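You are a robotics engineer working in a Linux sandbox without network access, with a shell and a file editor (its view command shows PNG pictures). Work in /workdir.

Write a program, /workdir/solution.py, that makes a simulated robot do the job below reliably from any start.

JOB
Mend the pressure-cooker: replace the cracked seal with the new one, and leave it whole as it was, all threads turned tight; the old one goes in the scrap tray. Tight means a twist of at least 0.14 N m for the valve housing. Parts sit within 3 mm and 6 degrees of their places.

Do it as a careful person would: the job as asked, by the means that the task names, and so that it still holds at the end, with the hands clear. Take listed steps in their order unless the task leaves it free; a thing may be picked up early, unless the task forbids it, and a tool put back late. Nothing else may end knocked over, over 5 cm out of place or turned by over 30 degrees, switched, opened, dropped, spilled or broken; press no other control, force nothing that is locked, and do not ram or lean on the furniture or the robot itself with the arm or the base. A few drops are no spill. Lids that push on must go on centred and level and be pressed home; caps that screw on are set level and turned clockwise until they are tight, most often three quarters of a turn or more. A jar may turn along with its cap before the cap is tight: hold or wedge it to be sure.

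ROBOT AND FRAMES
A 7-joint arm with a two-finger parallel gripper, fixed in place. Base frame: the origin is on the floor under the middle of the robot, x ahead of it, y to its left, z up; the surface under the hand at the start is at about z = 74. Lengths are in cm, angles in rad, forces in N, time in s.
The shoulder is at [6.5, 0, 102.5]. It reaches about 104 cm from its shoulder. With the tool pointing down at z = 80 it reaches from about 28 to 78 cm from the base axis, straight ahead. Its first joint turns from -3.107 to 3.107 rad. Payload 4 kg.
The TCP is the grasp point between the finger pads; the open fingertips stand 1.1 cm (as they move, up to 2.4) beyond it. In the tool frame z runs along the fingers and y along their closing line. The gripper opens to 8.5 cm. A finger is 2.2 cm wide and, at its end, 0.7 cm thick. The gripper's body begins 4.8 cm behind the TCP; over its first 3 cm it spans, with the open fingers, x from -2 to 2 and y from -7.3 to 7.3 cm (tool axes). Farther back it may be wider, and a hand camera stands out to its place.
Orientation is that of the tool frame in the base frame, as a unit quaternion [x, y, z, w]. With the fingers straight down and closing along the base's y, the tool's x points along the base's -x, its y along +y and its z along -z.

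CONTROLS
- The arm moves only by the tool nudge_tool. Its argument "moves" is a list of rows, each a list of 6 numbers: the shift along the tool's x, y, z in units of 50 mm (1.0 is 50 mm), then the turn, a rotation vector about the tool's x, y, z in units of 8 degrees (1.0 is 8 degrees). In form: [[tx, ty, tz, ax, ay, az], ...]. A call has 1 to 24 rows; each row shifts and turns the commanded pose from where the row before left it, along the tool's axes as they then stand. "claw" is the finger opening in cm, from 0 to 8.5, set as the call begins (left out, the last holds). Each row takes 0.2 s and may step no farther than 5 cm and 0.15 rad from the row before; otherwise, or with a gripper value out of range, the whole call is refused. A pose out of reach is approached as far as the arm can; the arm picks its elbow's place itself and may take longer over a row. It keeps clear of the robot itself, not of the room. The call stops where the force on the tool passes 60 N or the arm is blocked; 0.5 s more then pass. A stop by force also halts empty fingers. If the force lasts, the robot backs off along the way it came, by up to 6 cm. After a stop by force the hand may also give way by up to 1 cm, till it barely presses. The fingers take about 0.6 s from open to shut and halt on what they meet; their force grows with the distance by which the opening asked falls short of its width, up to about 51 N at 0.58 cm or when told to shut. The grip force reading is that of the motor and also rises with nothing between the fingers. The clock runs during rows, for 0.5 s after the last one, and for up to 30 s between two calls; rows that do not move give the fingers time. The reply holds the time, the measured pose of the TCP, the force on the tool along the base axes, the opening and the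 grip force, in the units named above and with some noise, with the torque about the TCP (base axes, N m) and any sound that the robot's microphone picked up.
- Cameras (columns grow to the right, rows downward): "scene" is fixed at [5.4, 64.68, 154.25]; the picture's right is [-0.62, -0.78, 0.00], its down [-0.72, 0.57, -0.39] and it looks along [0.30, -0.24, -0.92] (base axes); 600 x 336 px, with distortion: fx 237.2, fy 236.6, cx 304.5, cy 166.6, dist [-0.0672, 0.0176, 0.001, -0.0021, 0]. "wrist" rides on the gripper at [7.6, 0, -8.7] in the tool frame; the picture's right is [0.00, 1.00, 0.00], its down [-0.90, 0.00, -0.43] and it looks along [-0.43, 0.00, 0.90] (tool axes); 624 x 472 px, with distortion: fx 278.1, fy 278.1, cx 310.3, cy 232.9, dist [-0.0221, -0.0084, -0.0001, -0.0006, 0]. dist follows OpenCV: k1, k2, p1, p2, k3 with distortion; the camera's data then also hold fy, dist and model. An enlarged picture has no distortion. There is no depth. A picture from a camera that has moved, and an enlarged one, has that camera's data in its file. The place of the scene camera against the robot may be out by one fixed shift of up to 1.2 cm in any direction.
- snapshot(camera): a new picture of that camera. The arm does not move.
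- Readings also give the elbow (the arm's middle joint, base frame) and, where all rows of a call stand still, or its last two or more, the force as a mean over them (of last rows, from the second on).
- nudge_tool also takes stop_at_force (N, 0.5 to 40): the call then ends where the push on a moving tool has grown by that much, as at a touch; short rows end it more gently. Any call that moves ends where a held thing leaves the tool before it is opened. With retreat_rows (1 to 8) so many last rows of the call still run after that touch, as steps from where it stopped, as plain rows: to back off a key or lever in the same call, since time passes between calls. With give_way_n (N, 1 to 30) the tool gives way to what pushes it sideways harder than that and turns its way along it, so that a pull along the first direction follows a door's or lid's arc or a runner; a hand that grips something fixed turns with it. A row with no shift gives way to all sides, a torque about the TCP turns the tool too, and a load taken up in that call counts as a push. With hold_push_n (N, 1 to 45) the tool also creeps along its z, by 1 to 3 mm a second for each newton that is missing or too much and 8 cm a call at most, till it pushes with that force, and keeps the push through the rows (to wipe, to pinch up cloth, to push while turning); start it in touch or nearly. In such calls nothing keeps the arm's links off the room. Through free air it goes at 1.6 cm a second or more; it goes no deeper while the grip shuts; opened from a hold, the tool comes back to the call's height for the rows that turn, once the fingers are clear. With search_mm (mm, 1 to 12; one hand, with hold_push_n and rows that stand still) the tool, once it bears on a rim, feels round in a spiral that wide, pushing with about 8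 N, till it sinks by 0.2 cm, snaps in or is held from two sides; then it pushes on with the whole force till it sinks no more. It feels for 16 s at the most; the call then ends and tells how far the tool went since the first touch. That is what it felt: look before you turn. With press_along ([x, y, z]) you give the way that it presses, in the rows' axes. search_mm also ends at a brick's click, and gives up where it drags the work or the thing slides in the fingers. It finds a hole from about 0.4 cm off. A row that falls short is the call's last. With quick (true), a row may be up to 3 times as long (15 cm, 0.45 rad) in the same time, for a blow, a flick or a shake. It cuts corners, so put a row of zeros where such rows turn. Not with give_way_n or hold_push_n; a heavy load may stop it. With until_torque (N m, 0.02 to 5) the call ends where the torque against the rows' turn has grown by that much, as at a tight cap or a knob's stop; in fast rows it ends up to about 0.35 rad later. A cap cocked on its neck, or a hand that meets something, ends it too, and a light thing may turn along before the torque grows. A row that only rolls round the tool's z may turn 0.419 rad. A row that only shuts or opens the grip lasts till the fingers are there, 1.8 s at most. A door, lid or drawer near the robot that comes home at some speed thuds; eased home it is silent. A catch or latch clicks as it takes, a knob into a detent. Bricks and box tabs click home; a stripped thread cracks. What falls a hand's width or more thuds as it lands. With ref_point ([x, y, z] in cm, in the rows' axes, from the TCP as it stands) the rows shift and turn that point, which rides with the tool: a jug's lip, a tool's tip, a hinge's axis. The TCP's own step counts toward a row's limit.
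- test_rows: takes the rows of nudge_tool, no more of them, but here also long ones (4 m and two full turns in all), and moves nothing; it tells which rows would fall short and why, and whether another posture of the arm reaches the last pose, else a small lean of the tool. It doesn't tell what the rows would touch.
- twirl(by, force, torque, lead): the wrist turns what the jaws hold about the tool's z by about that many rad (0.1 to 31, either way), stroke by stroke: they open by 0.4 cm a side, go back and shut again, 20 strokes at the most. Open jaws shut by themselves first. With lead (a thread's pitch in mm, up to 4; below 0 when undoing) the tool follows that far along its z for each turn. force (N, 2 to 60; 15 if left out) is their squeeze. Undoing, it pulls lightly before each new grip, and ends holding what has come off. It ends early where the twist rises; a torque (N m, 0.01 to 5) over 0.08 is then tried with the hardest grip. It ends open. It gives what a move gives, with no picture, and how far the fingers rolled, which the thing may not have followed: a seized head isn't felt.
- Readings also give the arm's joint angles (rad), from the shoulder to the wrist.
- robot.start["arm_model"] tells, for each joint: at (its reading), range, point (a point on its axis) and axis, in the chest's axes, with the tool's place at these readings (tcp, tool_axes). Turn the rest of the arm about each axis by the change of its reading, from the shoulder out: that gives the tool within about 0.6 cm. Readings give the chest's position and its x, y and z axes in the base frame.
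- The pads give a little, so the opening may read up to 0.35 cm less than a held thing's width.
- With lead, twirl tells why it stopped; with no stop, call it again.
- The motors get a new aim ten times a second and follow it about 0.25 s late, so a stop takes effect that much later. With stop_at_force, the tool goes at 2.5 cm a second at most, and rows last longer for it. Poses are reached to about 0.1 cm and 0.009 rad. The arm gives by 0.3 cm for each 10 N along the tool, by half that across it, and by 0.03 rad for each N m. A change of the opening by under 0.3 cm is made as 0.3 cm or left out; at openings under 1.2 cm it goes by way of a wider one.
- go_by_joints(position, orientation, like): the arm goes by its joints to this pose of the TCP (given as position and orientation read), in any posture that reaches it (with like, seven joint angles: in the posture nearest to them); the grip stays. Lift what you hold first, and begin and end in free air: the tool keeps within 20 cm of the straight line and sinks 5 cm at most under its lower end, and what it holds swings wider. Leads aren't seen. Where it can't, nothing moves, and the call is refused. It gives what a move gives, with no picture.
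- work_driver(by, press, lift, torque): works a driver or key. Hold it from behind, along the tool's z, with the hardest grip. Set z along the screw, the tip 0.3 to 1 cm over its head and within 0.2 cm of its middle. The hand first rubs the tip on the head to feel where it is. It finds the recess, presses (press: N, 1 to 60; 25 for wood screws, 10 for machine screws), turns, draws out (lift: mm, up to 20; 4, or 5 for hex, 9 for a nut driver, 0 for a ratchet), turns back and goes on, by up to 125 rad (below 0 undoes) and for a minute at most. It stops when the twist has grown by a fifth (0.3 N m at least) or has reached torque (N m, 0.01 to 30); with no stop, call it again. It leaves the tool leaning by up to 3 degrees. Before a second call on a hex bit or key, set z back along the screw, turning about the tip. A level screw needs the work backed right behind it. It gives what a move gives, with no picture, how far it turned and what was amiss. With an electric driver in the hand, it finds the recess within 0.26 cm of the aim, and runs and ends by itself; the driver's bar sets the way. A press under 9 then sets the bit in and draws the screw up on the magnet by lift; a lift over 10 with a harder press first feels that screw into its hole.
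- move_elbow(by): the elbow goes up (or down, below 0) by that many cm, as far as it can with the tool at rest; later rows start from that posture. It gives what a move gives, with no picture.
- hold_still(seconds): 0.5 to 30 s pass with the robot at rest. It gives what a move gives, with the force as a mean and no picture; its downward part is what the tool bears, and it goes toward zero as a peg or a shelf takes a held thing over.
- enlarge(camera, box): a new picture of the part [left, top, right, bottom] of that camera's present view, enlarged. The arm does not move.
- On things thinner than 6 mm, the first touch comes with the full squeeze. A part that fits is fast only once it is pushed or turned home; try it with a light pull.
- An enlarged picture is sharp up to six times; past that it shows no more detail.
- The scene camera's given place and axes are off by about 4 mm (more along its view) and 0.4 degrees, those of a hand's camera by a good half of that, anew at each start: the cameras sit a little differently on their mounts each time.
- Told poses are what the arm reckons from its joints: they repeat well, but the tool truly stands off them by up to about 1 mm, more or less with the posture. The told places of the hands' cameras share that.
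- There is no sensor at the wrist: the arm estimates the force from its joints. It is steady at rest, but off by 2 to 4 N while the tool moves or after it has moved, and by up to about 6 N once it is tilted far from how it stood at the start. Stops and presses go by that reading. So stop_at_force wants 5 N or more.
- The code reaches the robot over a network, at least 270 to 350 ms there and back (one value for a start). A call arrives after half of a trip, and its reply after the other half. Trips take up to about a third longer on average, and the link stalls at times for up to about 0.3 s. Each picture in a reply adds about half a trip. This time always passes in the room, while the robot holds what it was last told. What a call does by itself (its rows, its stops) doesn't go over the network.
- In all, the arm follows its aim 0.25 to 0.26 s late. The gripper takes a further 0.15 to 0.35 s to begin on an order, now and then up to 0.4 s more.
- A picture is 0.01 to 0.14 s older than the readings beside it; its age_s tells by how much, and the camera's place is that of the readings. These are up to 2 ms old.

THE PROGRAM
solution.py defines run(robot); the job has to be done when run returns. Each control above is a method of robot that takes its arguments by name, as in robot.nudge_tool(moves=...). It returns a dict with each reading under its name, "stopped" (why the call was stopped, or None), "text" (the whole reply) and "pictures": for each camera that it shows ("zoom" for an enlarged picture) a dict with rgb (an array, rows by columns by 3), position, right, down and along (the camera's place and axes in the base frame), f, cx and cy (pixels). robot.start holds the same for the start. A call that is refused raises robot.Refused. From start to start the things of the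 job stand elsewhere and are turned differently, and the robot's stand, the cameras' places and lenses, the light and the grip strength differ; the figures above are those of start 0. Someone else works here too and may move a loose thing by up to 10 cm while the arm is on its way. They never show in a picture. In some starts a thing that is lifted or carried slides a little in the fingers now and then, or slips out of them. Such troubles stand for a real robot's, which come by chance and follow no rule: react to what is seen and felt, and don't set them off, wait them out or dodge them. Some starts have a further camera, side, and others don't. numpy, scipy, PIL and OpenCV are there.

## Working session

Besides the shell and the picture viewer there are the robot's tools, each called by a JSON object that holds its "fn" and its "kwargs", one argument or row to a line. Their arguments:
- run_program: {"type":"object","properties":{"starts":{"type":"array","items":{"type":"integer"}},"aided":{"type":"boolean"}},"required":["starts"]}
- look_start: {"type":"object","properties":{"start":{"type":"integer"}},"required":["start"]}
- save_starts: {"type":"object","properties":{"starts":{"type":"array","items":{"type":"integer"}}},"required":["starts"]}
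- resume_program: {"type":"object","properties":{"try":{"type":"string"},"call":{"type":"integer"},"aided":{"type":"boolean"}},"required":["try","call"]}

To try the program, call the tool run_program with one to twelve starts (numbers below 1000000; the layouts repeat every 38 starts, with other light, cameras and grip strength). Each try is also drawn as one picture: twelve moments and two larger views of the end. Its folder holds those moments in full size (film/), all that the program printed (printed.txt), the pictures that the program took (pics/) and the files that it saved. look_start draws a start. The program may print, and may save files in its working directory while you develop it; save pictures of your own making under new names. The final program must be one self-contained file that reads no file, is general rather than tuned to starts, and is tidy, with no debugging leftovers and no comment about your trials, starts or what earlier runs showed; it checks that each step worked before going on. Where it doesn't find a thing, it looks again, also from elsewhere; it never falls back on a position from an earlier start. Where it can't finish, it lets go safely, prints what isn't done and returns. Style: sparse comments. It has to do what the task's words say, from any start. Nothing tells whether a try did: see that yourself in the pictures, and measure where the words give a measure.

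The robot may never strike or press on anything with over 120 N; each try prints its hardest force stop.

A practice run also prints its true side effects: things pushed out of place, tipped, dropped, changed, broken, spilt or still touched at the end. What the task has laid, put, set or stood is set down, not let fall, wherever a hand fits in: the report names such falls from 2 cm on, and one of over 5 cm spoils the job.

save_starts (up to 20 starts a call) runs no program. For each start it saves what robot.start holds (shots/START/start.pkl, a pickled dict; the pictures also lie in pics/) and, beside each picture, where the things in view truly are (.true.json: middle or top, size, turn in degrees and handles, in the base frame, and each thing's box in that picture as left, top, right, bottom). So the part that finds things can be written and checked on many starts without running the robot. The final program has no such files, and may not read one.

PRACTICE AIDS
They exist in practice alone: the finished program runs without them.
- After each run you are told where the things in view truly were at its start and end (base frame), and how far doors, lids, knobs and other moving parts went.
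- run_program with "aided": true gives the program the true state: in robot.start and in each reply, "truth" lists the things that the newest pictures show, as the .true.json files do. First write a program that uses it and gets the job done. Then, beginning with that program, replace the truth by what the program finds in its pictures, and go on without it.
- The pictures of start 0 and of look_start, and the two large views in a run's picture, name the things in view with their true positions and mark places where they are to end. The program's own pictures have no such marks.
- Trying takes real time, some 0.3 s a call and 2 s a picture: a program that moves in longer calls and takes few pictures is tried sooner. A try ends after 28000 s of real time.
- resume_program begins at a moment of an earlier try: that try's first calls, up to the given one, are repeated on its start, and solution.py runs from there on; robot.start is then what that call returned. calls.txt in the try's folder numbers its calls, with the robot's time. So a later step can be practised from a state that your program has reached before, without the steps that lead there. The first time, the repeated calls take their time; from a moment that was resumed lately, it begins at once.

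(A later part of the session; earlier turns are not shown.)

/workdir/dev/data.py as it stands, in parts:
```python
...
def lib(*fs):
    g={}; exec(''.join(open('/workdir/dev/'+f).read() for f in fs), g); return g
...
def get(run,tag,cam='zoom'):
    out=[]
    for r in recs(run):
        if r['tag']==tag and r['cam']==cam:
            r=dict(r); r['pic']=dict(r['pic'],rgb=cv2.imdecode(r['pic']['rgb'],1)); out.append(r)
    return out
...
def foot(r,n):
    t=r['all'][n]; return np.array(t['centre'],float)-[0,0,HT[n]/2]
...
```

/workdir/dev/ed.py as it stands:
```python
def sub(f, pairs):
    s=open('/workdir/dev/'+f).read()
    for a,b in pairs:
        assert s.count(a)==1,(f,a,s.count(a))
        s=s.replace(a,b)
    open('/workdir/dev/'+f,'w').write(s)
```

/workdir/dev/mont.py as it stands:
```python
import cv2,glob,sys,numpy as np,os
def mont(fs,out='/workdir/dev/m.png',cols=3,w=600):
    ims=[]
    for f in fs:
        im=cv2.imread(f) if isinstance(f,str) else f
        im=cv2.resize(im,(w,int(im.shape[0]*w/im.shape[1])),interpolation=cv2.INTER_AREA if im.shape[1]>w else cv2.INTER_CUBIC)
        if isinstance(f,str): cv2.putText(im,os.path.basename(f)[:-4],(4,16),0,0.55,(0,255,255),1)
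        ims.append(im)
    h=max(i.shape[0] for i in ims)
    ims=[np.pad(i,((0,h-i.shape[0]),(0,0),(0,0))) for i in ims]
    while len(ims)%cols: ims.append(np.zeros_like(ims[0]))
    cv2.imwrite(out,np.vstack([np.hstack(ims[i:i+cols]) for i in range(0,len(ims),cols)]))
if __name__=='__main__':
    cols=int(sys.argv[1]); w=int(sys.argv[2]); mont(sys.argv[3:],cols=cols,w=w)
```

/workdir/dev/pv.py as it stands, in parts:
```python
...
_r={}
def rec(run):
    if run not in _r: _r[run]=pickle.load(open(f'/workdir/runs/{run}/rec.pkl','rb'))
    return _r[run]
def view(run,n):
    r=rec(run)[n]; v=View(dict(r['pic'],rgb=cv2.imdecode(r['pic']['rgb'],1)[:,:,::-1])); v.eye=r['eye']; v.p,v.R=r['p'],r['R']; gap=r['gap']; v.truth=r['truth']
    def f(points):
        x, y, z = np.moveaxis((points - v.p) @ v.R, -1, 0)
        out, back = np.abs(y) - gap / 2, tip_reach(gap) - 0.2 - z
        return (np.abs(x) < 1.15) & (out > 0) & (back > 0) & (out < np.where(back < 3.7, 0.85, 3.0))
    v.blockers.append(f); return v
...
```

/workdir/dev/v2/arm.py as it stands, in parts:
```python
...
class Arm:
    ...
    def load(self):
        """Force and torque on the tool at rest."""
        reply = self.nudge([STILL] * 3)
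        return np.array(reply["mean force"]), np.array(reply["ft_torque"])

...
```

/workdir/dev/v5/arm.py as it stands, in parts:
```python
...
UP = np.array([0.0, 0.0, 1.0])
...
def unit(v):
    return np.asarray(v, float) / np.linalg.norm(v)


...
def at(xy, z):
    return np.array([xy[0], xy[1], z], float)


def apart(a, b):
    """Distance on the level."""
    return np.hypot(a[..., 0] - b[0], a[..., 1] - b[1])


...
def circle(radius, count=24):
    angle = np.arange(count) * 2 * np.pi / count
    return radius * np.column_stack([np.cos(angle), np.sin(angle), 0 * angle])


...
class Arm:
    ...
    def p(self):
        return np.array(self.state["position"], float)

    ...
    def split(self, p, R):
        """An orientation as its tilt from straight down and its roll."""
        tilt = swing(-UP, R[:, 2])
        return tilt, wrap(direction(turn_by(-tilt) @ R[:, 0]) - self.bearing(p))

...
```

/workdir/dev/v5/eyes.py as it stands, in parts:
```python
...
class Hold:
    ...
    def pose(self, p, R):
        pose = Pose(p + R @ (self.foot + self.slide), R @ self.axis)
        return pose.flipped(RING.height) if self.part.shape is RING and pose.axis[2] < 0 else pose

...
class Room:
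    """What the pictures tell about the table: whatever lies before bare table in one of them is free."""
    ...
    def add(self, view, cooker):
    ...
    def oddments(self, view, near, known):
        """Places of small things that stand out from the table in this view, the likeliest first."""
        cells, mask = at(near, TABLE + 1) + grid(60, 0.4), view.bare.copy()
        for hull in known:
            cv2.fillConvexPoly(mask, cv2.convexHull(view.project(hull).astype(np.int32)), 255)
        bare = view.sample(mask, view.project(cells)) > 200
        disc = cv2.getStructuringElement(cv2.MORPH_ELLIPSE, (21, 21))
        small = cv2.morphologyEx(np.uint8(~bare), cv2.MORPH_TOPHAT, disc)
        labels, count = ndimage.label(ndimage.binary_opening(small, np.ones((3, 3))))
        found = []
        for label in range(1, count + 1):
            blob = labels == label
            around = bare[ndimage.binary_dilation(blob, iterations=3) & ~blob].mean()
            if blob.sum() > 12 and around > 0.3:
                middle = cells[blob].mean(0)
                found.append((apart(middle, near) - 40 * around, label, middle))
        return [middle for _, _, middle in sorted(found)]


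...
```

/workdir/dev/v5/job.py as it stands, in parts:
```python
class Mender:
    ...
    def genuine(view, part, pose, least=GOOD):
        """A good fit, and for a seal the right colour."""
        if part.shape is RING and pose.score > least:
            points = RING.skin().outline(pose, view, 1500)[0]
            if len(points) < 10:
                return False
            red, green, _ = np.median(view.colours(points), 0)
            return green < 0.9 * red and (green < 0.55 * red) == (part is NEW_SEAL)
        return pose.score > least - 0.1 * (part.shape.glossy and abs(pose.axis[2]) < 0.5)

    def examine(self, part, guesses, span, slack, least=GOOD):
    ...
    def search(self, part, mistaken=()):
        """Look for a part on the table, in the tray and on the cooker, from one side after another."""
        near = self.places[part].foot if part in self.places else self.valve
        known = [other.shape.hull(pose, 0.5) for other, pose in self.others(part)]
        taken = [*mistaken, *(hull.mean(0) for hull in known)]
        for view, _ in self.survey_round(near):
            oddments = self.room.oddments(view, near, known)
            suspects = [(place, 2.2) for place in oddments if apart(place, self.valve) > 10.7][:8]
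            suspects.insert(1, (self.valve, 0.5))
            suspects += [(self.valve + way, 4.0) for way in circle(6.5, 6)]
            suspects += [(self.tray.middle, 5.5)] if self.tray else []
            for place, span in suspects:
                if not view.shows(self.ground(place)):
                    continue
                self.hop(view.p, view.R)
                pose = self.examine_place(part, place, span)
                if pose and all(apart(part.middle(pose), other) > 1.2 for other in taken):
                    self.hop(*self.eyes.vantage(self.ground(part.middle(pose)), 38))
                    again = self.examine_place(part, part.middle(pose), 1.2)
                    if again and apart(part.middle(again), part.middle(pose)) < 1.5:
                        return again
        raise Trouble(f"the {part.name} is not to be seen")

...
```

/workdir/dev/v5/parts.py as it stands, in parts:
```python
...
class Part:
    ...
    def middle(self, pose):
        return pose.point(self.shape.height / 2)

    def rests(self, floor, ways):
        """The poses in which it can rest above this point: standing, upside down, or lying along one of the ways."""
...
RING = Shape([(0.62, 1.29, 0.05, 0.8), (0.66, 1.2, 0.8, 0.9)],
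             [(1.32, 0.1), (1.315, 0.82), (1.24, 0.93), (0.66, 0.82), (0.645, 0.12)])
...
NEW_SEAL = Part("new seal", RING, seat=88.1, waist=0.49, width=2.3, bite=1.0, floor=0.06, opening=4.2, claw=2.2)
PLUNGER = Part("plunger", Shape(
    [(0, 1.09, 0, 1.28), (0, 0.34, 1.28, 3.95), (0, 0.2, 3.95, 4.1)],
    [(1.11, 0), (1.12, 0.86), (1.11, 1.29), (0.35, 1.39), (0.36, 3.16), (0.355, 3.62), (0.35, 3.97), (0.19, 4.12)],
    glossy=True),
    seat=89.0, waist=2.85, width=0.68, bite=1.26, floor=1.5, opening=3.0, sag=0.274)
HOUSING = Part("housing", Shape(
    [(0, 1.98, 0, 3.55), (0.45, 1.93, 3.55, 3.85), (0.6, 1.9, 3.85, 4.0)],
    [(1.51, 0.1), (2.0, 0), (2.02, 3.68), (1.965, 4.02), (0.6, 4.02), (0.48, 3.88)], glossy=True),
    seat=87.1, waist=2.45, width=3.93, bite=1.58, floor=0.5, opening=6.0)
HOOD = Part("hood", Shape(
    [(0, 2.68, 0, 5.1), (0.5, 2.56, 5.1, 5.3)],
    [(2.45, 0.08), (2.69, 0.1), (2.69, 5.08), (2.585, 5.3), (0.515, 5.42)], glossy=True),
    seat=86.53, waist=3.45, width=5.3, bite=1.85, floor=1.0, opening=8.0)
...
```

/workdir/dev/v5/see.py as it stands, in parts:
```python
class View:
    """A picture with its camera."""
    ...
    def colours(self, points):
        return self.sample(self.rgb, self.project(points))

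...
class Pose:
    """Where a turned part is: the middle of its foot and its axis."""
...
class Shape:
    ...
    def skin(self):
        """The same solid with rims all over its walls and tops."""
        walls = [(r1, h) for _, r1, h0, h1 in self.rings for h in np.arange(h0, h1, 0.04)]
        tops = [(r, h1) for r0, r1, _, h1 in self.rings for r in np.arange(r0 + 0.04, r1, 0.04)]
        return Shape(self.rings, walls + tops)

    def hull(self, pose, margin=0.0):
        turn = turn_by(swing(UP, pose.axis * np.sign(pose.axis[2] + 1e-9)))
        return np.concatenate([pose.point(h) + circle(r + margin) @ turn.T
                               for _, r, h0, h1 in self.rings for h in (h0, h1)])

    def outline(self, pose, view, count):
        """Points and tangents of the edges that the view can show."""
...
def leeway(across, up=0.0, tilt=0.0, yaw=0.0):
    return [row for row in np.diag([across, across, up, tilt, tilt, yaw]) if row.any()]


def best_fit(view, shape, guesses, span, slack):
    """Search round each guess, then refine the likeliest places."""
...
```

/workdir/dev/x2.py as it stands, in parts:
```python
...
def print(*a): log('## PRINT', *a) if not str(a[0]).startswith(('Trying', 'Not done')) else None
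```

View /workdir/dev/m.png

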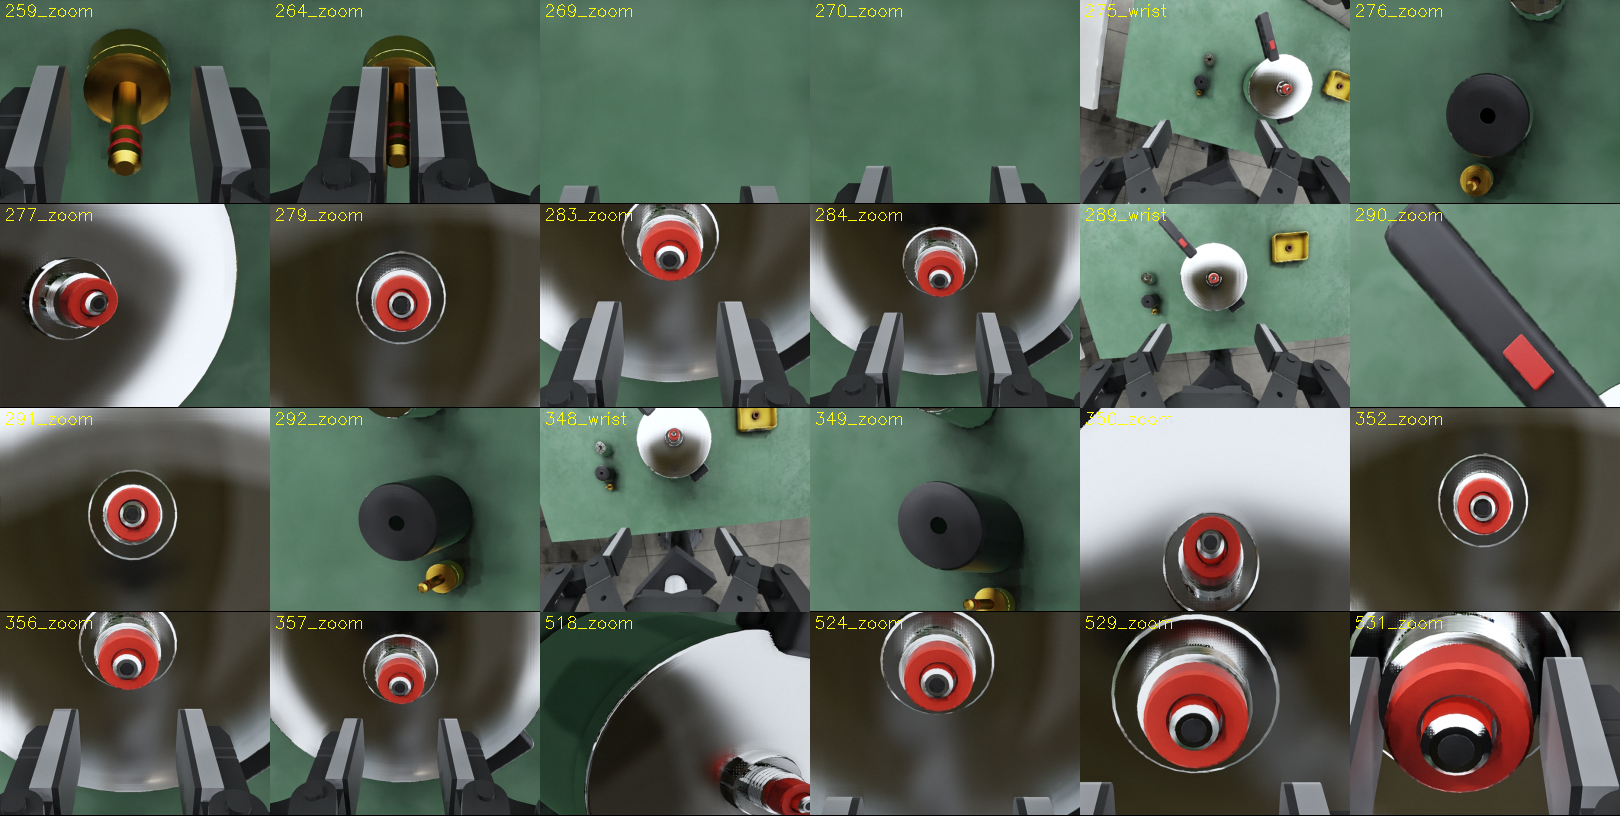

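```bash
cd /workdir/dev; cat > r124.py <<'E'
import glob, json, cv2, numpy as np, os, re, sys
from data import lib
from mont import mont
globals().update(lib('arm.py','see.py','parts.py','eyes.py','job.py'))
def V(n,run='038_start124'):
    f=glob.glob('/workdir/runs/%s/pics/%03d_*.png'%(run,n))[0]
    j=json.load(open(f[:-4]+'.json')); j['rgb']=cv2.imread(f)[:,:,::-1]; return View(j)
def hit(v,z):
    d=v.axes[2]+v.axes[0]*(v.size[0]/2-v.middle[0])/v.focal[0]+v.axes[1]*(v.size[1]/2-v.middle[1])/v.focal[1]
    return v.eye+d*(z-v.eye[2])/d[2]
if __name__=='__main__':
    for n in (57,60,66,129,131,139,144,169,174,181,256,259,269,276,292): print(n,hit(V(n),76).round(1))
    mont([V(n).rgb[:,:,::-1] for n in (60,66,139,144,169,174,196,256)],cols=4,w=300)
E
python3 r124.py
```

```text
57 [ 50.  -19.9  76. ]
60 [ 52.  -20.8  76. ]
66 [ 52.4 -21.   76. ]
129 [ 40.9 -57.3  76. ]
131 [ 40.2 -61.8  76. ]
139 [ 62.5 -28.9  76. ]
144 [ 62.9 -29.   76. ]
169 [ 40.9 -19.   76. ]
174 [ 41.1 -19.1  76. ]
181 [ 40.  -41.7  76. ]
256 [ 41.  -19.2  76. ]
259 [ 40.9 -19.1  76. ]
269 [ 41.  -19.2  76. ]
276 [ 58.  -22.3  76. ]
292 [ 58.1 -21.8  76. ]
```

View /workdir/dev/m.png

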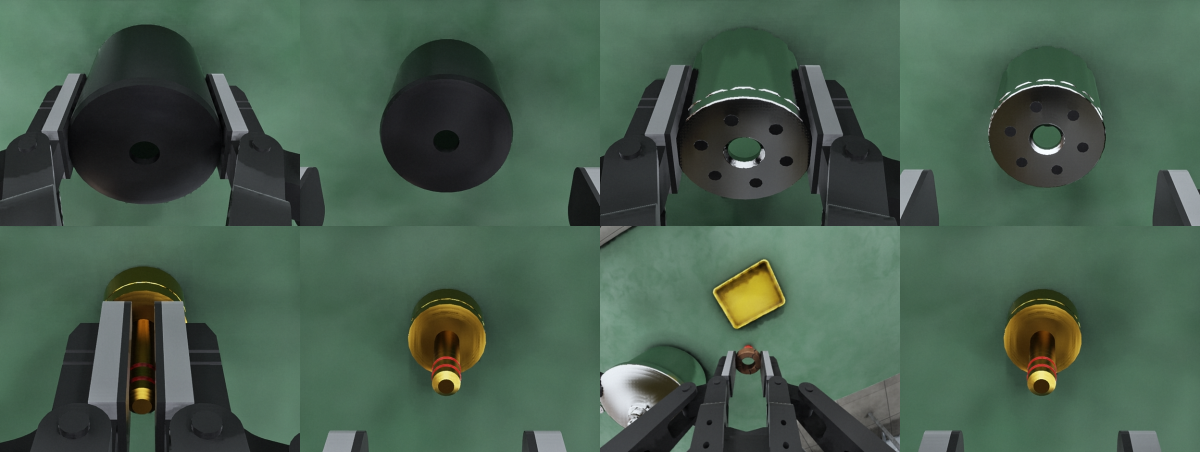

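```bash
cd /workdir/dev; cat > br.py <<'E'
import glob,sys,numpy as np
import pv
from pv import *
def brass(v,po):
    pts=PLUNGER.shape.skin().outline(po,v,1500)[0]
    if len(pts)<10: return -1,-1
    r,g,b=v.colours(pts).astype(float).T
    return np.mean(b<0.5*g), np.median(b)/max(np.median(g),1)
T,F=[],[]
for d in sorted(glob.glob('../runs/03[0145]_start*/rec.pkl')):
    run=d.split('/')[2]
    R=rec(run)
    for n,r in enumerate(R):
        for f in r['fits']:
            if f[0].shape==PLUNGER.shape.rings.shape and np.allclose(f[0],PLUNGER.shape.rings) and f[4]>0.38:
                t=r['truth'].get('valve plunger')
                if not t: continue
                po=Pose(f[2],f[3],f[4]); e=np.linalg.norm(PLUNGER.middle(po)-t['centre'])
                (T if e<0.8 else F).append((*np.round(brass(view(run,n),po),2),round(float(f[4]),2),round(float(e),1),run,n))
    pv._r.clear()
print(len(T),len(F))
print('true lowest',*sorted(T)[:10],sep='\n')
print('false highest',*sorted(F)[::-1][:25],sep='\n')
print(np.histogram([x[0] for x in T],np.arange(0,1.1,.1))[0],np.histogram([x[0] for x in F],np.arange(0,1.1,.1))[0])
import r124
for n in (277,279,283,284,291,350,352,356,357,524,529):
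    v=r124.V(n); half=2.05
    gs=[Pose(at((42.9,-44.9),z+half)-half*ax,ax) for z in np.arange(89,91.5,.6) for ax in [UP,*(unit(UP+l) for l in circle(.35,6))]]
    po=best_fit(v,PLUNGER.shape,gs,0.5,leeway(0.15,0.2,0.08,0.1)); print(n,round(po.score,2),np.round(brass(v,po),2))
E
python3 br.py 2>&1 | sed 's/np.float64//g'
```

```text
195 7
true lowest
((0.59), (0.45), 0.61, 0.2, '035_start67', 99)
((0.64), (0.48), 0.63, 0.2, '035_start67', 100)
((0.65), (0.38), 0.64, 0.4, '035_start67', 96)
((0.66), (0.43), 0.87, 0.2, '035_start65', 161)
((0.66), (0.45), 0.86, 0.2, '035_start65', 170)
((0.67), (0.41), 0.65, 0.1, '035_start61', 121)
((0.67), (0.44), 0.84, 0.2, '035_start64', 101)
((0.68), (0.41), 0.86, 0.1, '035_start65', 169)
((0.68), (0.43), 0.79, 0.2, '030_start31', 61)
((0.69), (0.39), 0.55, 0.2, '035_start60', 191)
false highest
((0.0), (1.0), 0.4, 22.0, '035_start69', 110)
((0.0), (0.94), 0.44, 26.3, '035_start68', 103)
((0.0), (0.89), 0.69, 20.3, '035_start69', 111)
((0.0), (0.86), 0.4, 25.2, '035_start68', 104)
((0.0), (0.82), 0.8, 22.5, '035_start69', 109)
((0.0), (0.82), 0.51, 20.0, '035_start69', 108)
((0.0), (0.81), 0.58, 21.6, '035_start69', 114)
[  0   0   0   0   0   1  10  62 122   0] [7 0 0 0 0 0 0 0 0 0]
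277 0.33 [0.   0.81]
279 0.93 [0.   0.87]
283 0.65 [0.   0.92]
284 0.7 [0.  0.9]
291 0.9 [0.   0.83]
350 0.6 [0.   0.87]
352 0.91 [0.   0.85]
356 0.66 [0.   0.92]
357 0.69 [0.   0.95]
524 0.8 [0.   0.94]
529 0.76 [0.   0.81]
```

```bash
cd /workdir/dev; cat > br2.py <<'E'
import glob,sys,numpy as np
import pv
from pv import *
out=[]
for d in sorted(glob.glob('../runs/03[0145]_start*/rec.pkl')):
    run=d.split('/')[2]
    for n,r in enumerate(rec(run)):
        for f in r['fits']:
            if len(f[0])==9 and f[4]>0.45:
                v=view(run,n); po=Pose(at(f[2],PLUNGER.seat))
                pts=PLUNGER.shape.skin().outline(po,v,1500)[0]
                if len(pts)<10: out.append((-1,-1,run,n)); continue
                r_,g,b=v.colours(pts).astype(float).T
                out.append((round(float(np.mean(b<0.5*g)),2),round(float(np.mean(b<0.58*g)),2),run,n))
    pv._r.clear()
print(len(out),*sorted(out)[:8],sep='\n')
E
python3 br2.py
```

```text
164
(0.59, 0.67, '034_start50', 74)
(0.62, 0.73, '034_start50', 25)
(0.62, 0.73, '034_start50', 63)
(0.62, 0.75, '031_start73', 70)
(0.63, 0.72, '034_start42', 71)
(0.63, 0.73, '031_start72', 74)
(0.63, 0.74, '030_start22', 59)
(0.63, 0.77, '030_start16', 76)
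```

```bash
cd /workdir/dev; python3 - <<'E'
from ed import sub
sub('job.py',[('''        """A good fit, and for a seal the right colour."""
        if part.shape is RING and pose.score > least:
            points = RING.skin().outline(pose, view, 1500)[0]
            if len(points) < 10:
                return False
            red, green, _ = np.median(view.colours(points), 0)
            return green < 0.9 * red and (green < 0.55 * red) == (part is NEW_SEAL)
        return pose.score > least - 0.1 * (part.shape.glossy and abs(pose.axis[2]) < 0.5)
''','''        """A good fit, and for a seal or the brass plunger the right colour."""
        fits = pose.score > least - 0.1 * (part.shape.glossy and abs(pose.axis[2]) < 0.5)
        if not fits or part in (HOUSING, HOOD):
            return fits
        points = part.shape.skin().outline(pose, view, 1500)[0]
        if len(points) < 10:
            return False
        colours = view.colours(points)
        if part is PLUNGER:
            return np.mean(colours[:, 2] < 0.5 * colours[:, 1]) > 0.2
        red, green, _ = np.median(colours, 0)
        return green < 0.9 * red and (green < 0.55 * red) == (part is NEW_SEAL)
'''),
('''            suspects = [(place, 2.2) for place in oddments if apart(place, self.valve) > 10.7][:8]
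''','''            suspects = [(place, np.clip(radius - part.shape.radius, 2.2, 4.0))
                        for place, radius in oddments if apart(place, self.valve) > 10.7][:8]
'''),
('''            suspects += [(self.tray.middle, 5.5)] if self.tray else []
''','''            suspects += [(self.tray.middle, 5.5)] if self.tray else []
            suspects += [(hull.mean(0), 4.0) for hull in known]
''')])
sub('eyes.py',[('''        """Places of small things that stand out from the table in this view, the likeliest first."""''',
'''        """Places and radii of small things that stand out from the table in this view, the likeliest first."""'''),
('''                found.append((apart(middle, near) - 40 * around, label, middle))
        return [middle for _, _, middle in sorted(found)]
''','''                found.append((apart(middle, near) - 40 * around, middle, apart(cells[blob], middle).max()))
        return [oddment[1:] for oddment in sorted(found, key=lambda oddment: oddment[0])]
''')])
E
./mk.sh arm.py see.py parts.py eyes.py job.py; python3 chk.py; grep -n "oddments" job.py eyes.py
cat > t124.py <<'E'
from r124 import *
valve=np.array([42.9,-44.9,0]); known=[HOOD.shape.hull(Pose([52.4,-21,74]),.5),HOUSING.shape.hull(Pose([63,-28.9,74]),.5)]
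for n in (275,289,348):
    v=V(n); r=Room(); r.add(v,valve)
    print(n,[(p.round(1).tolist()[:2],round(float(rad),1)) for p,rad in r.oddments(v,np.array([41,-19,74.]),known) if apart(p,valve)>10.7][:4])
for n,c,span in ((276,(52.4,-21),4.0),(292,(52.4,-21),4.0),(276,(56,-21),3.5)):
    v=V(n); po=best_fit(v,PLUNGER.shape,PLUNGER.rests(at(c,74),circle(1.0,20)),span,leeway(0.15,0.2,0.08,0.1))
    print(n,po.foot.round(1),round(po.tilt,2),round(po.score,2),Mender.genuine(v,PLUNGER,po))
E
python3 t124.py
```

```text
undefined set()
unused []
long []
job.py:308:            oddments = self.room.oddments(view, near, known)
job.py:310:                        for place, radius in oddments if apart(place, self.valve) > 10.7][:8]
eyes.py:133:    def oddments(self, view, near, known):
275 [([57.5, -21.9], 2.9), ([29.3, -35.9], 2.8), ([49.5, 0.6], 2.5), ([60.8, -52.8], 8.3)]
289 [([58.0, -21.4], 4.5), ([46.3, -16.0], 2.4), ([27.8, -42.5], 3.4), ([64.4, -48.6], 8.1)]
348 [([58.8, -21.8], 4.7), ([39.1, -7.9], 2.0), ([29.4, -44.6], 3.5), ([1.2, -78.4], 0.8)]
276 [ 53.6 -18.9  74. ] 0.0 0.84 True
292 [ 53.5 -18.9  74.2] 0.01 0.85 True
276 [ 53.6 -18.9  74. ] 0.0 0.84 True
```

```bash
cd /workdir/dev; mkdir -p v6; cp arm.py see.py parts.py eyes.py job.py ../solution.py v6/
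```

```text
(no output)
```

{"fn": "run_program", "kwargs": {
  "starts": [124,135,136,137,138,139,140,141,142,143,144,145]
}}

```text
start 124: the program ran to its end; ended at 605 s after 342 calls; force stops 0; side effects: none; picture: runs/039_start124/film.png
truly, at the start (base frame, cm): pressure cooker middle [47.9, -45.8, 81.7], turned -10.0 degrees; new seal middle [24.1, -59.4, 74.4], turned 22.0 degrees; steam hood middle [43.0, -45.0, 89.2], turned -10.0 degrees; cooker scrap top [27.6, -72.6, 74.4], turned -135.0 degrees
truly, at the end (base frame, cm): pressure cooker middle [47.5, -46.0, 81.7], turned -15.0 degrees; steam hood middle [42.7, -44.8, 89.2], turned -10.0 degrees; cracked seal middle [27.6, -72.7, 74.8], turned -35.0 degrees; cooker scrap top [27.7, -72.6, 74.4], turned -135.0 degrees; scrap tray middle [27.7, -72.6, 75.3], turned -135.0 degrees

start 135: the program ran to its end; ended at 655 s after 369 calls; force stops 0; side effects: none; picture: runs/039_start135/film.png
truly, at the start (base frame, cm): pressure cooker middle [28.6, 68.6, 81.7], turned 84.0 degrees; new seal middle [43.9, 37.1, 74.4], turned 169.0 degrees; valve plunger middle [28.1, 63.6, 91.1], turned 84.0 degrees; steam hood middle [28.1, 63.6, 89.2], turned 84.0 degrees; cooker scrap top [60.5, 57.8, 74.4], turned -16.0 degrees
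truly, at the end (base frame, cm): pressure cooker middle [28.6, 68.1, 81.7], turned 84.0 degrees; valve plunger middle [28.2, 63.1, 91.1], turned 83.0 degrees; steam hood middle [28.1, 63.1, 89.2], turned 77.0 degrees; cracked seal middle [60.6, 57.9, 74.8], turned 59.0 degrees; cooker scrap top [60.6, 57.8, 74.4], turned -16.0 degrees; scrap tray middle [60.6, 57.8, 75.3], turned -16.0 degrees; leaflet middle [68.9, 87.6, 87.3], turned -37.0 degrees

start 136: the program ran to its end; ended at 669 s after 368 calls; force stops 0; side effects: none; picture: runs/039_start136/film.png
truly, at the start (base frame, cm): pressure cooker middle [30.9, 66.1, 81.7], turned 62.0 degrees; new seal middle [40.0, 43.1, 74.4], turned -172.0 degrees; valve plunger middle [28.6, 61.6, 91.1], turned 62.0 degrees; steam hood middle [28.6, 61.6, 89.2], turned 62.0 degrees; cooker scrap top [62.0, 56.3, 74.4], turned -25.0 degrees
truly, at the end (base frame, cm): pressure cooker middle [30.8, 66.0, 81.7], turned 62.0 degrees; valve plunger middle [28.5, 61.6, 91.1], turned 58.0 degrees; steam hood middle [28.5, 61.6, 89.2], turned 66.0 degrees; cracked seal middle [61.9, 56.5, 74.8], turned 38.0 degrees; cooker scrap top [62.0, 56.4, 74.4], turned -25.0 degrees; scrap tray middle [62.0, 56.4, 75.3], turned -25.0 degrees; leaflet middle [62.2, 89.1, 87.3], turned -55.0 degrees
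Trying again: the plunger has slipped out.
Trying again: the plunger has slipped out.

start 137: the program ran to its end; ended at 1832 s after 836 calls; force stops 0; side effects: none; picture: runs/039_start137/film.png
truly, at the start (base frame, cm): pressure cooker middle [25.4, 69.3, 81.7], turned 88.0 degrees; new seal middle [52.9, 43.2, 74.4], turned 110.0 degrees; steam hood middle [25.2, 64.3, 89.2], turned 88.0 degrees; cooker scrap top [54.2, 54.9, 74.4], turned -42.0 degrees
truly, at the end (base frame, cm): pressure cooker middle [25.3, 69.2, 81.7], turned 88.0 degrees; new seal middle [52.9, 43.2, 74.4], turned 110.0 degrees; valve plunger middle [25.6, 63.6, 91.2], turned 86.0 degrees; valve housing middle [23.2, 38.2, 76.0], turned -174.0 degrees; steam hood middle [35.2, 40.4, 76.6], turned 68.0 degrees; cracked seal middle [25.1, 64.2, 88.6], turned 87.0 degrees; cooker scrap top [54.2, 54.9, 74.4], turned -42.0 degrees
Trying again: the plunger has slipped out.
Trying again: the plunger is not to be seen.
Trying again: the plunger is not to be seen.
Trying again: the plunger is not to be seen.
Trying again: the plunger is not to be seen.
Trying again: the plunger is not to be seen.
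Trying again: the plunger is not to be seen.
Stopped: the plunger is not to be seen.
Not done: the cracked seal is not in the scrap tray.
Not done: the new seal has not been fitted.
Not done: the plunger has not been fitted.
Not done: the housing has not been fitted.
Not done: the hood has not been fitted.

start 138: the program ran to its end; ended at 613 s after 341 calls; force stops 0; side effects: none; picture: runs/039_start138/film.png
truly, at the start (base frame, cm): pressure cooker middle [36.9, 53.4, 81.7], turned 64.0 degrees; new seal middle [49.3, 37.8, 74.4], turned 179.0 degrees; valve plunger middle [34.7, 48.9, 91.1], turned 64.0 degrees; steam hood middle [34.7, 48.9, 89.2], turned 64.0 degrees; cooker scrap top [61.2, 40.1, 74.4], turned -54.0 degrees
truly, at the end (base frame, cm): pressure cooker middle [37.4, 52.8, 81.7], turned 55.0 degrees; valve plunger middle [34.6, 48.7, 91.1], turned 56.0 degrees; steam hood middle [34.6, 48.7, 89.2], turned 63.0 degrees; cracked seal middle [61.3, 40.2, 74.8], turned 39.0 degrees; cooker scrap top [61.3, 40.2, 74.4], turned -54.0 degrees; scrap tray middle [61.3, 40.2, 75.3], turned -54.0 degrees; leaflet middle [64.1, 74.6, 87.3], turned -51.0 degrees

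start 139: the program ran to its end; ended at 1013 s after 616 calls; force stops 0; side effects: none; picture: runs/039_start139/film.png
truly, at the start (base frame, cm): pressure cooker middle [32.5, 66.4, 81.7], turned 64.0 degrees; new seal middle [52.8, 41.7, 74.4], turned -158.0 degrees; valve plunger middle [30.3, 61.9, 91.1], turned 64.0 degrees; steam hood middle [30.3, 61.9, 89.2], turned 64.0 degrees; cooker scrap top [61.9, 54.9, 74.4], turned -65.0 degrees
truly, at the end (base frame, cm): pressure cooker middle [32.5, 66.1, 81.7], turned 64.0 degrees; valve plunger middle [30.3, 61.7, 91.1], turned 62.0 degrees; steam hood middle [30.3, 61.6, 89.2], turned 66.0 degrees; cracked seal middle [61.9, 55.0, 74.8], turned 41.0 degrees; cooker scrap top [62.0, 54.9, 74.4], turned -65.0 degrees; scrap tray middle [62.0, 54.9, 75.3], turned -65.0 degrees
Trying again: the cracked seal is not between the fingers.
Trying again: the cracked seal is not between the fingers.
Trying again: the cracked seal is not to be seen.
Trying again: the cracked seal is not to be seen.

start 140: the program ran to its end; ended at 634 s after 346 calls; force stops 0; side effects: none; picture: runs/039_start140/film.png
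truly, at the start (base frame, cm): pressure cooker middle [68.2, 16.0, 81.7], turned -12.0 degrees; new seal middle [62.3, -11.6, 74.4], turned -28.0 degrees; valve plunger middle [63.3, 17.0, 91.1], turned -12.0 degrees; steam hood middle [63.3, 17.0, 89.2], turned -12.0 degrees; cooker scrap top [78.0, -15.4, 74.4], turned -66.0 degrees
truly, at the end (base frame, cm): pressure cooker middle [67.9, 15.9, 81.7], turned -12.0 degrees; valve plunger middle [63.0, 16.9, 91.1], turned -15.0 degrees; steam hood middle [63.0, 16.9, 89.2], turned -9.0 degrees; cracked seal middle [78.2, -15.5, 74.8], turned -41.0 degrees; cooker scrap top [78.1, -15.4, 74.4], turned -66.0 degrees; scrap tray middle [78.1, -15.4, 75.3], turned -66.0 degrees; leaflet middle [103.0, 9.3, 87.3], turned -86.0 degrees

start 141: the program ran to its end; ended at 663 s after 357 calls; force stops 0; side effects: none; picture: runs/039_start141/film.png
truly, at the start (base frame, cm): pressure cooker middle [66.1, -19.6, 81.7], turned -84.0 degrees; new seal middle [73.7, 14.2, 74.4], turned 57.0 degrees; valve plunger middle [65.6, -14.6, 91.1], turned -84.0 degrees; steam hood middle [65.6, -14.6, 89.2], turned -84.0 degrees; cooker scrap top [60.6, 13.5, 74.4], turned 98.0 degrees; leaflet middle [40.6, -2.8, 87.3], turned 94.0 degrees
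truly, at the end (base frame, cm): pressure cooker middle [65.9, -19.6, 81.7], turned -84.0 degrees; new seal middle [65.4, -14.7, 88.6], turned 8.0 degrees; valve plunger middle [65.3, -14.7, 91.1], turned -84.0 degrees; steam hood middle [65.4, -14.7, 89.2], turned -85.0 degrees; cracked seal middle [60.7, 13.5, 74.8], turned -56.0 degrees; cooker scrap top [60.6, 13.5, 74.4], turned 98.0 degrees; scrap tray middle [60.6, 13.5, 75.3], turned 98.0 degrees; leaflet middle [40.6, -2.8, 87.3], turned 94.0 degrees

start 142: the program ran to its end; ended at 627 s after 354 calls; force stops 0; side effects: none; picture: runs/039_start142/film.png
truly, at the start (base frame, cm): pressure cooker middle [33.6, 57.2, 81.7], turned 110.0 degrees; new seal middle [48.8, 36.7, 74.4], turned -83.0 degrees; steam hood middle [35.3, 52.5, 89.2], turned 110.0 degrees; cooker scrap top [64.5, 33.7, 74.4], turned -60.0 degrees
truly, at the end (base frame, cm): pressure cooker middle [33.9, 57.0, 81.7], turned 107.0 degrees; valve plunger middle [35.4, 52.2, 91.1], turned 108.0 degrees; steam hood middle [35.3, 52.2, 89.2], turned 112.0 degrees; cracked seal middle [64.6, 33.8, 74.8], turned 78.0 degrees; cooker scrap top [64.5, 33.7, 74.4], turned -60.0 degrees; scrap tray middle [64.5, 33.7, 75.3], turned -60.0 degrees

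start 143: the program ran to its end; ended at 662 s after 359 calls; force stops 0; side effects: none; picture: runs/039_start143/film.png
truly, at the start (base frame, cm): pressure cooker middle [68.9, -15.4, 81.7], turned 7.0 degrees; new seal middle [49.8, -43.4, 74.4], turned 122.0 degrees; valve plunger middle [64.0, -16.1, 91.1], turned 7.0 degrees; steam hood middle [64.0, -16.1, 89.2], turned 7.0 degrees; cooker scrap top [60.0, -48.7, 74.4], turned -135.0 degrees
truly, at the end (base frame, cm): pressure cooker middle [68.7, -15.4, 81.7], turned 7.0 degrees; valve plunger middle [63.8, -16.0, 91.1], turned 7.0 degrees; steam hood middle [63.8, -16.0, 89.2], turned 8.0 degrees; cracked seal middle [60.1, -48.7, 74.8], turned -18.0 degrees; cooker scrap top [60.0, -48.8, 74.4], turned -135.0 degrees; scrap tray middle [60.0, -48.8, 75.3], turned -135.0 degrees; leaflet middle [93.8, -38.9, 87.3], turned -131.0 degrees

start 144: the program ran to its end; ended at 679 s after 355 calls; force stops 0; side effects: none; picture: runs/039_start144/film.png
truly, at the start (base frame, cm): pressure cooker middle [24.3, 67.6, 81.7], turned 110.0 degrees; new seal middle [36.6, 43.7, 74.4], turned -113.0 degrees; valve plunger middle [26.0, 62.9, 91.1], turned 110.0 degrees; steam hood middle [26.0, 62.9, 89.2], turned 110.0 degrees; cooker scrap top [51.1, 49.1, 74.4], turned -11.0 degrees
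truly, at the end (base frame, cm): pressure cooker middle [24.1, 67.3, 81.7], turned 110.0 degrees; valve plunger middle [25.7, 62.6, 91.1], turned 110.0 degrees; steam hood middle [25.8, 62.6, 89.2], turned 110.0 degrees; cracked seal middle [51.0, 49.1, 74.8], turned 83.0 degrees; cooker scrap top [51.2, 49.2, 74.4], turned -11.0 degrees; scrap tray middle [51.2, 49.2, 75.3], turned -11.0 degrees; leaflet middle [54.2, 83.7, 87.3], turned -36.0 degrees

start 145: the program ran to its end; ended at 775 s after 399 calls; force stops 0; side effects: none; picture: runs/039_start145/film.png
truly, at the start (base frame, cm): pressure cooker middle [33.8, 62.0, 81.7], turned 63.0 degrees; new seal middle [50.5, 49.7, 74.4], turned 172.0 degrees; steam hood middle [31.5, 57.5, 89.2], turned 63.0 degrees; cooker scrap top [71.0, 49.2, 74.4], turned -33.0 degrees
truly, at the end (base frame, cm): pressure cooker middle [33.7, 61.9, 81.7], turned 63.0 degrees; valve plunger middle [31.5, 57.5, 91.1], turned 56.0 degrees; steam hood middle [31.5, 57.5, 89.2], turned 64.0 degrees; cracked seal middle [71.0, 49.5, 74.8], turned 36.0 degrees; cooker scrap top [71.1, 49.3, 74.4], turned -33.0 degrees; scrap tray middle [71.1, 49.3, 75.3], turned -33.0 degrees
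Trying again: the housing has slipped out.
Trying again: the plunger has slipped out.
```

```bash
cd /workdir/dev; for s in 137 139; do ls ../runs/039_start$s/pics | grep png | sort -n | sed 's/_zoom.png/z/;s/_wrist.png/w/' | tr '\n' ' ' | cut -c1-620; echo; done
```

```text
000_scene.png 000w 001_scene.png 006w 011z 018z 025z 031w 033z 034z 035z 038z 043z 047z 050z 055z 057z 062z 065z 071z 079z 081z 112z 115z 123z 128z 130z 134z 137z 142z 149z 151z 153z 158z 163z 164z 170w 171z 172z 175z 179z 180z 186w 187z 188z 189z 190z 191z 192z 193z 195z 196z 197z 198z 199z 200z 201z 203z 204z 205z 208w 209z 210z 212z 213z 214z 215z 216z 219z 221z 222z 223z 224z 225z 226z 230w 231z 232z 233z 234z 235z 236z 238z 239z 240z 241z 242z 243z 244z 245z 247z 248z 251w 252z 253z 254z 255z 257z 258z 259z 260z 263w 264z 265z 266z 267z 269z 270z 271z 272z 278z 279z 285w 286z 287z 289z 293z 294z 300w 301z 30

000_scene.png 000w 001_scene.png 006w 011z 018z 025z 031w 033z 034z 035z 036z 039z 044z 048z 050z 055z 057z 062z 065z 071z 079z 081z 111z 115z 127z 131z 133z 137z 141z 146z 153z 155z 157z 162z 164z 168z 171z 176z 183z 186z 193z 196z 203z 204z 209w 210z 211z 214z 216z 217z 218z 219z 220z 221z 222z 223z 224z 225z 226z 227z 229z 230z 231z 232z 233z 234z 237w 238z 239z 242z 244z 245z 246z 247z 248z 249z 250z 251z 252z 253z 254z 255z 256z 258z 259z 260z 261z 262z 265w 266z 267z 268z 269z 270z 271z 272z 274z 275z 276z 277z 278z 279z 280z 281z 282z 283z 284z 285z 286z 290w 291z 292z 293z 294z 295z 296z 297z 298z 299z 30
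```

```bash
cd /workdir/dev; python3 - <<'E'
from mont import mont
import glob
def P(s,n): return glob.glob('/workdir/runs/039_start%d/pics/%03d_*.png'%(s,n))[0]
mont([P(137,n) for n in (153,158,163,164,171,172,175,179,180,188,278,279)]+[P(139,n) for n in (176,183,186,193,196,203,204,210,211,214,217,218)],cols=6,w=270)
E
```

```text
(no output)
```

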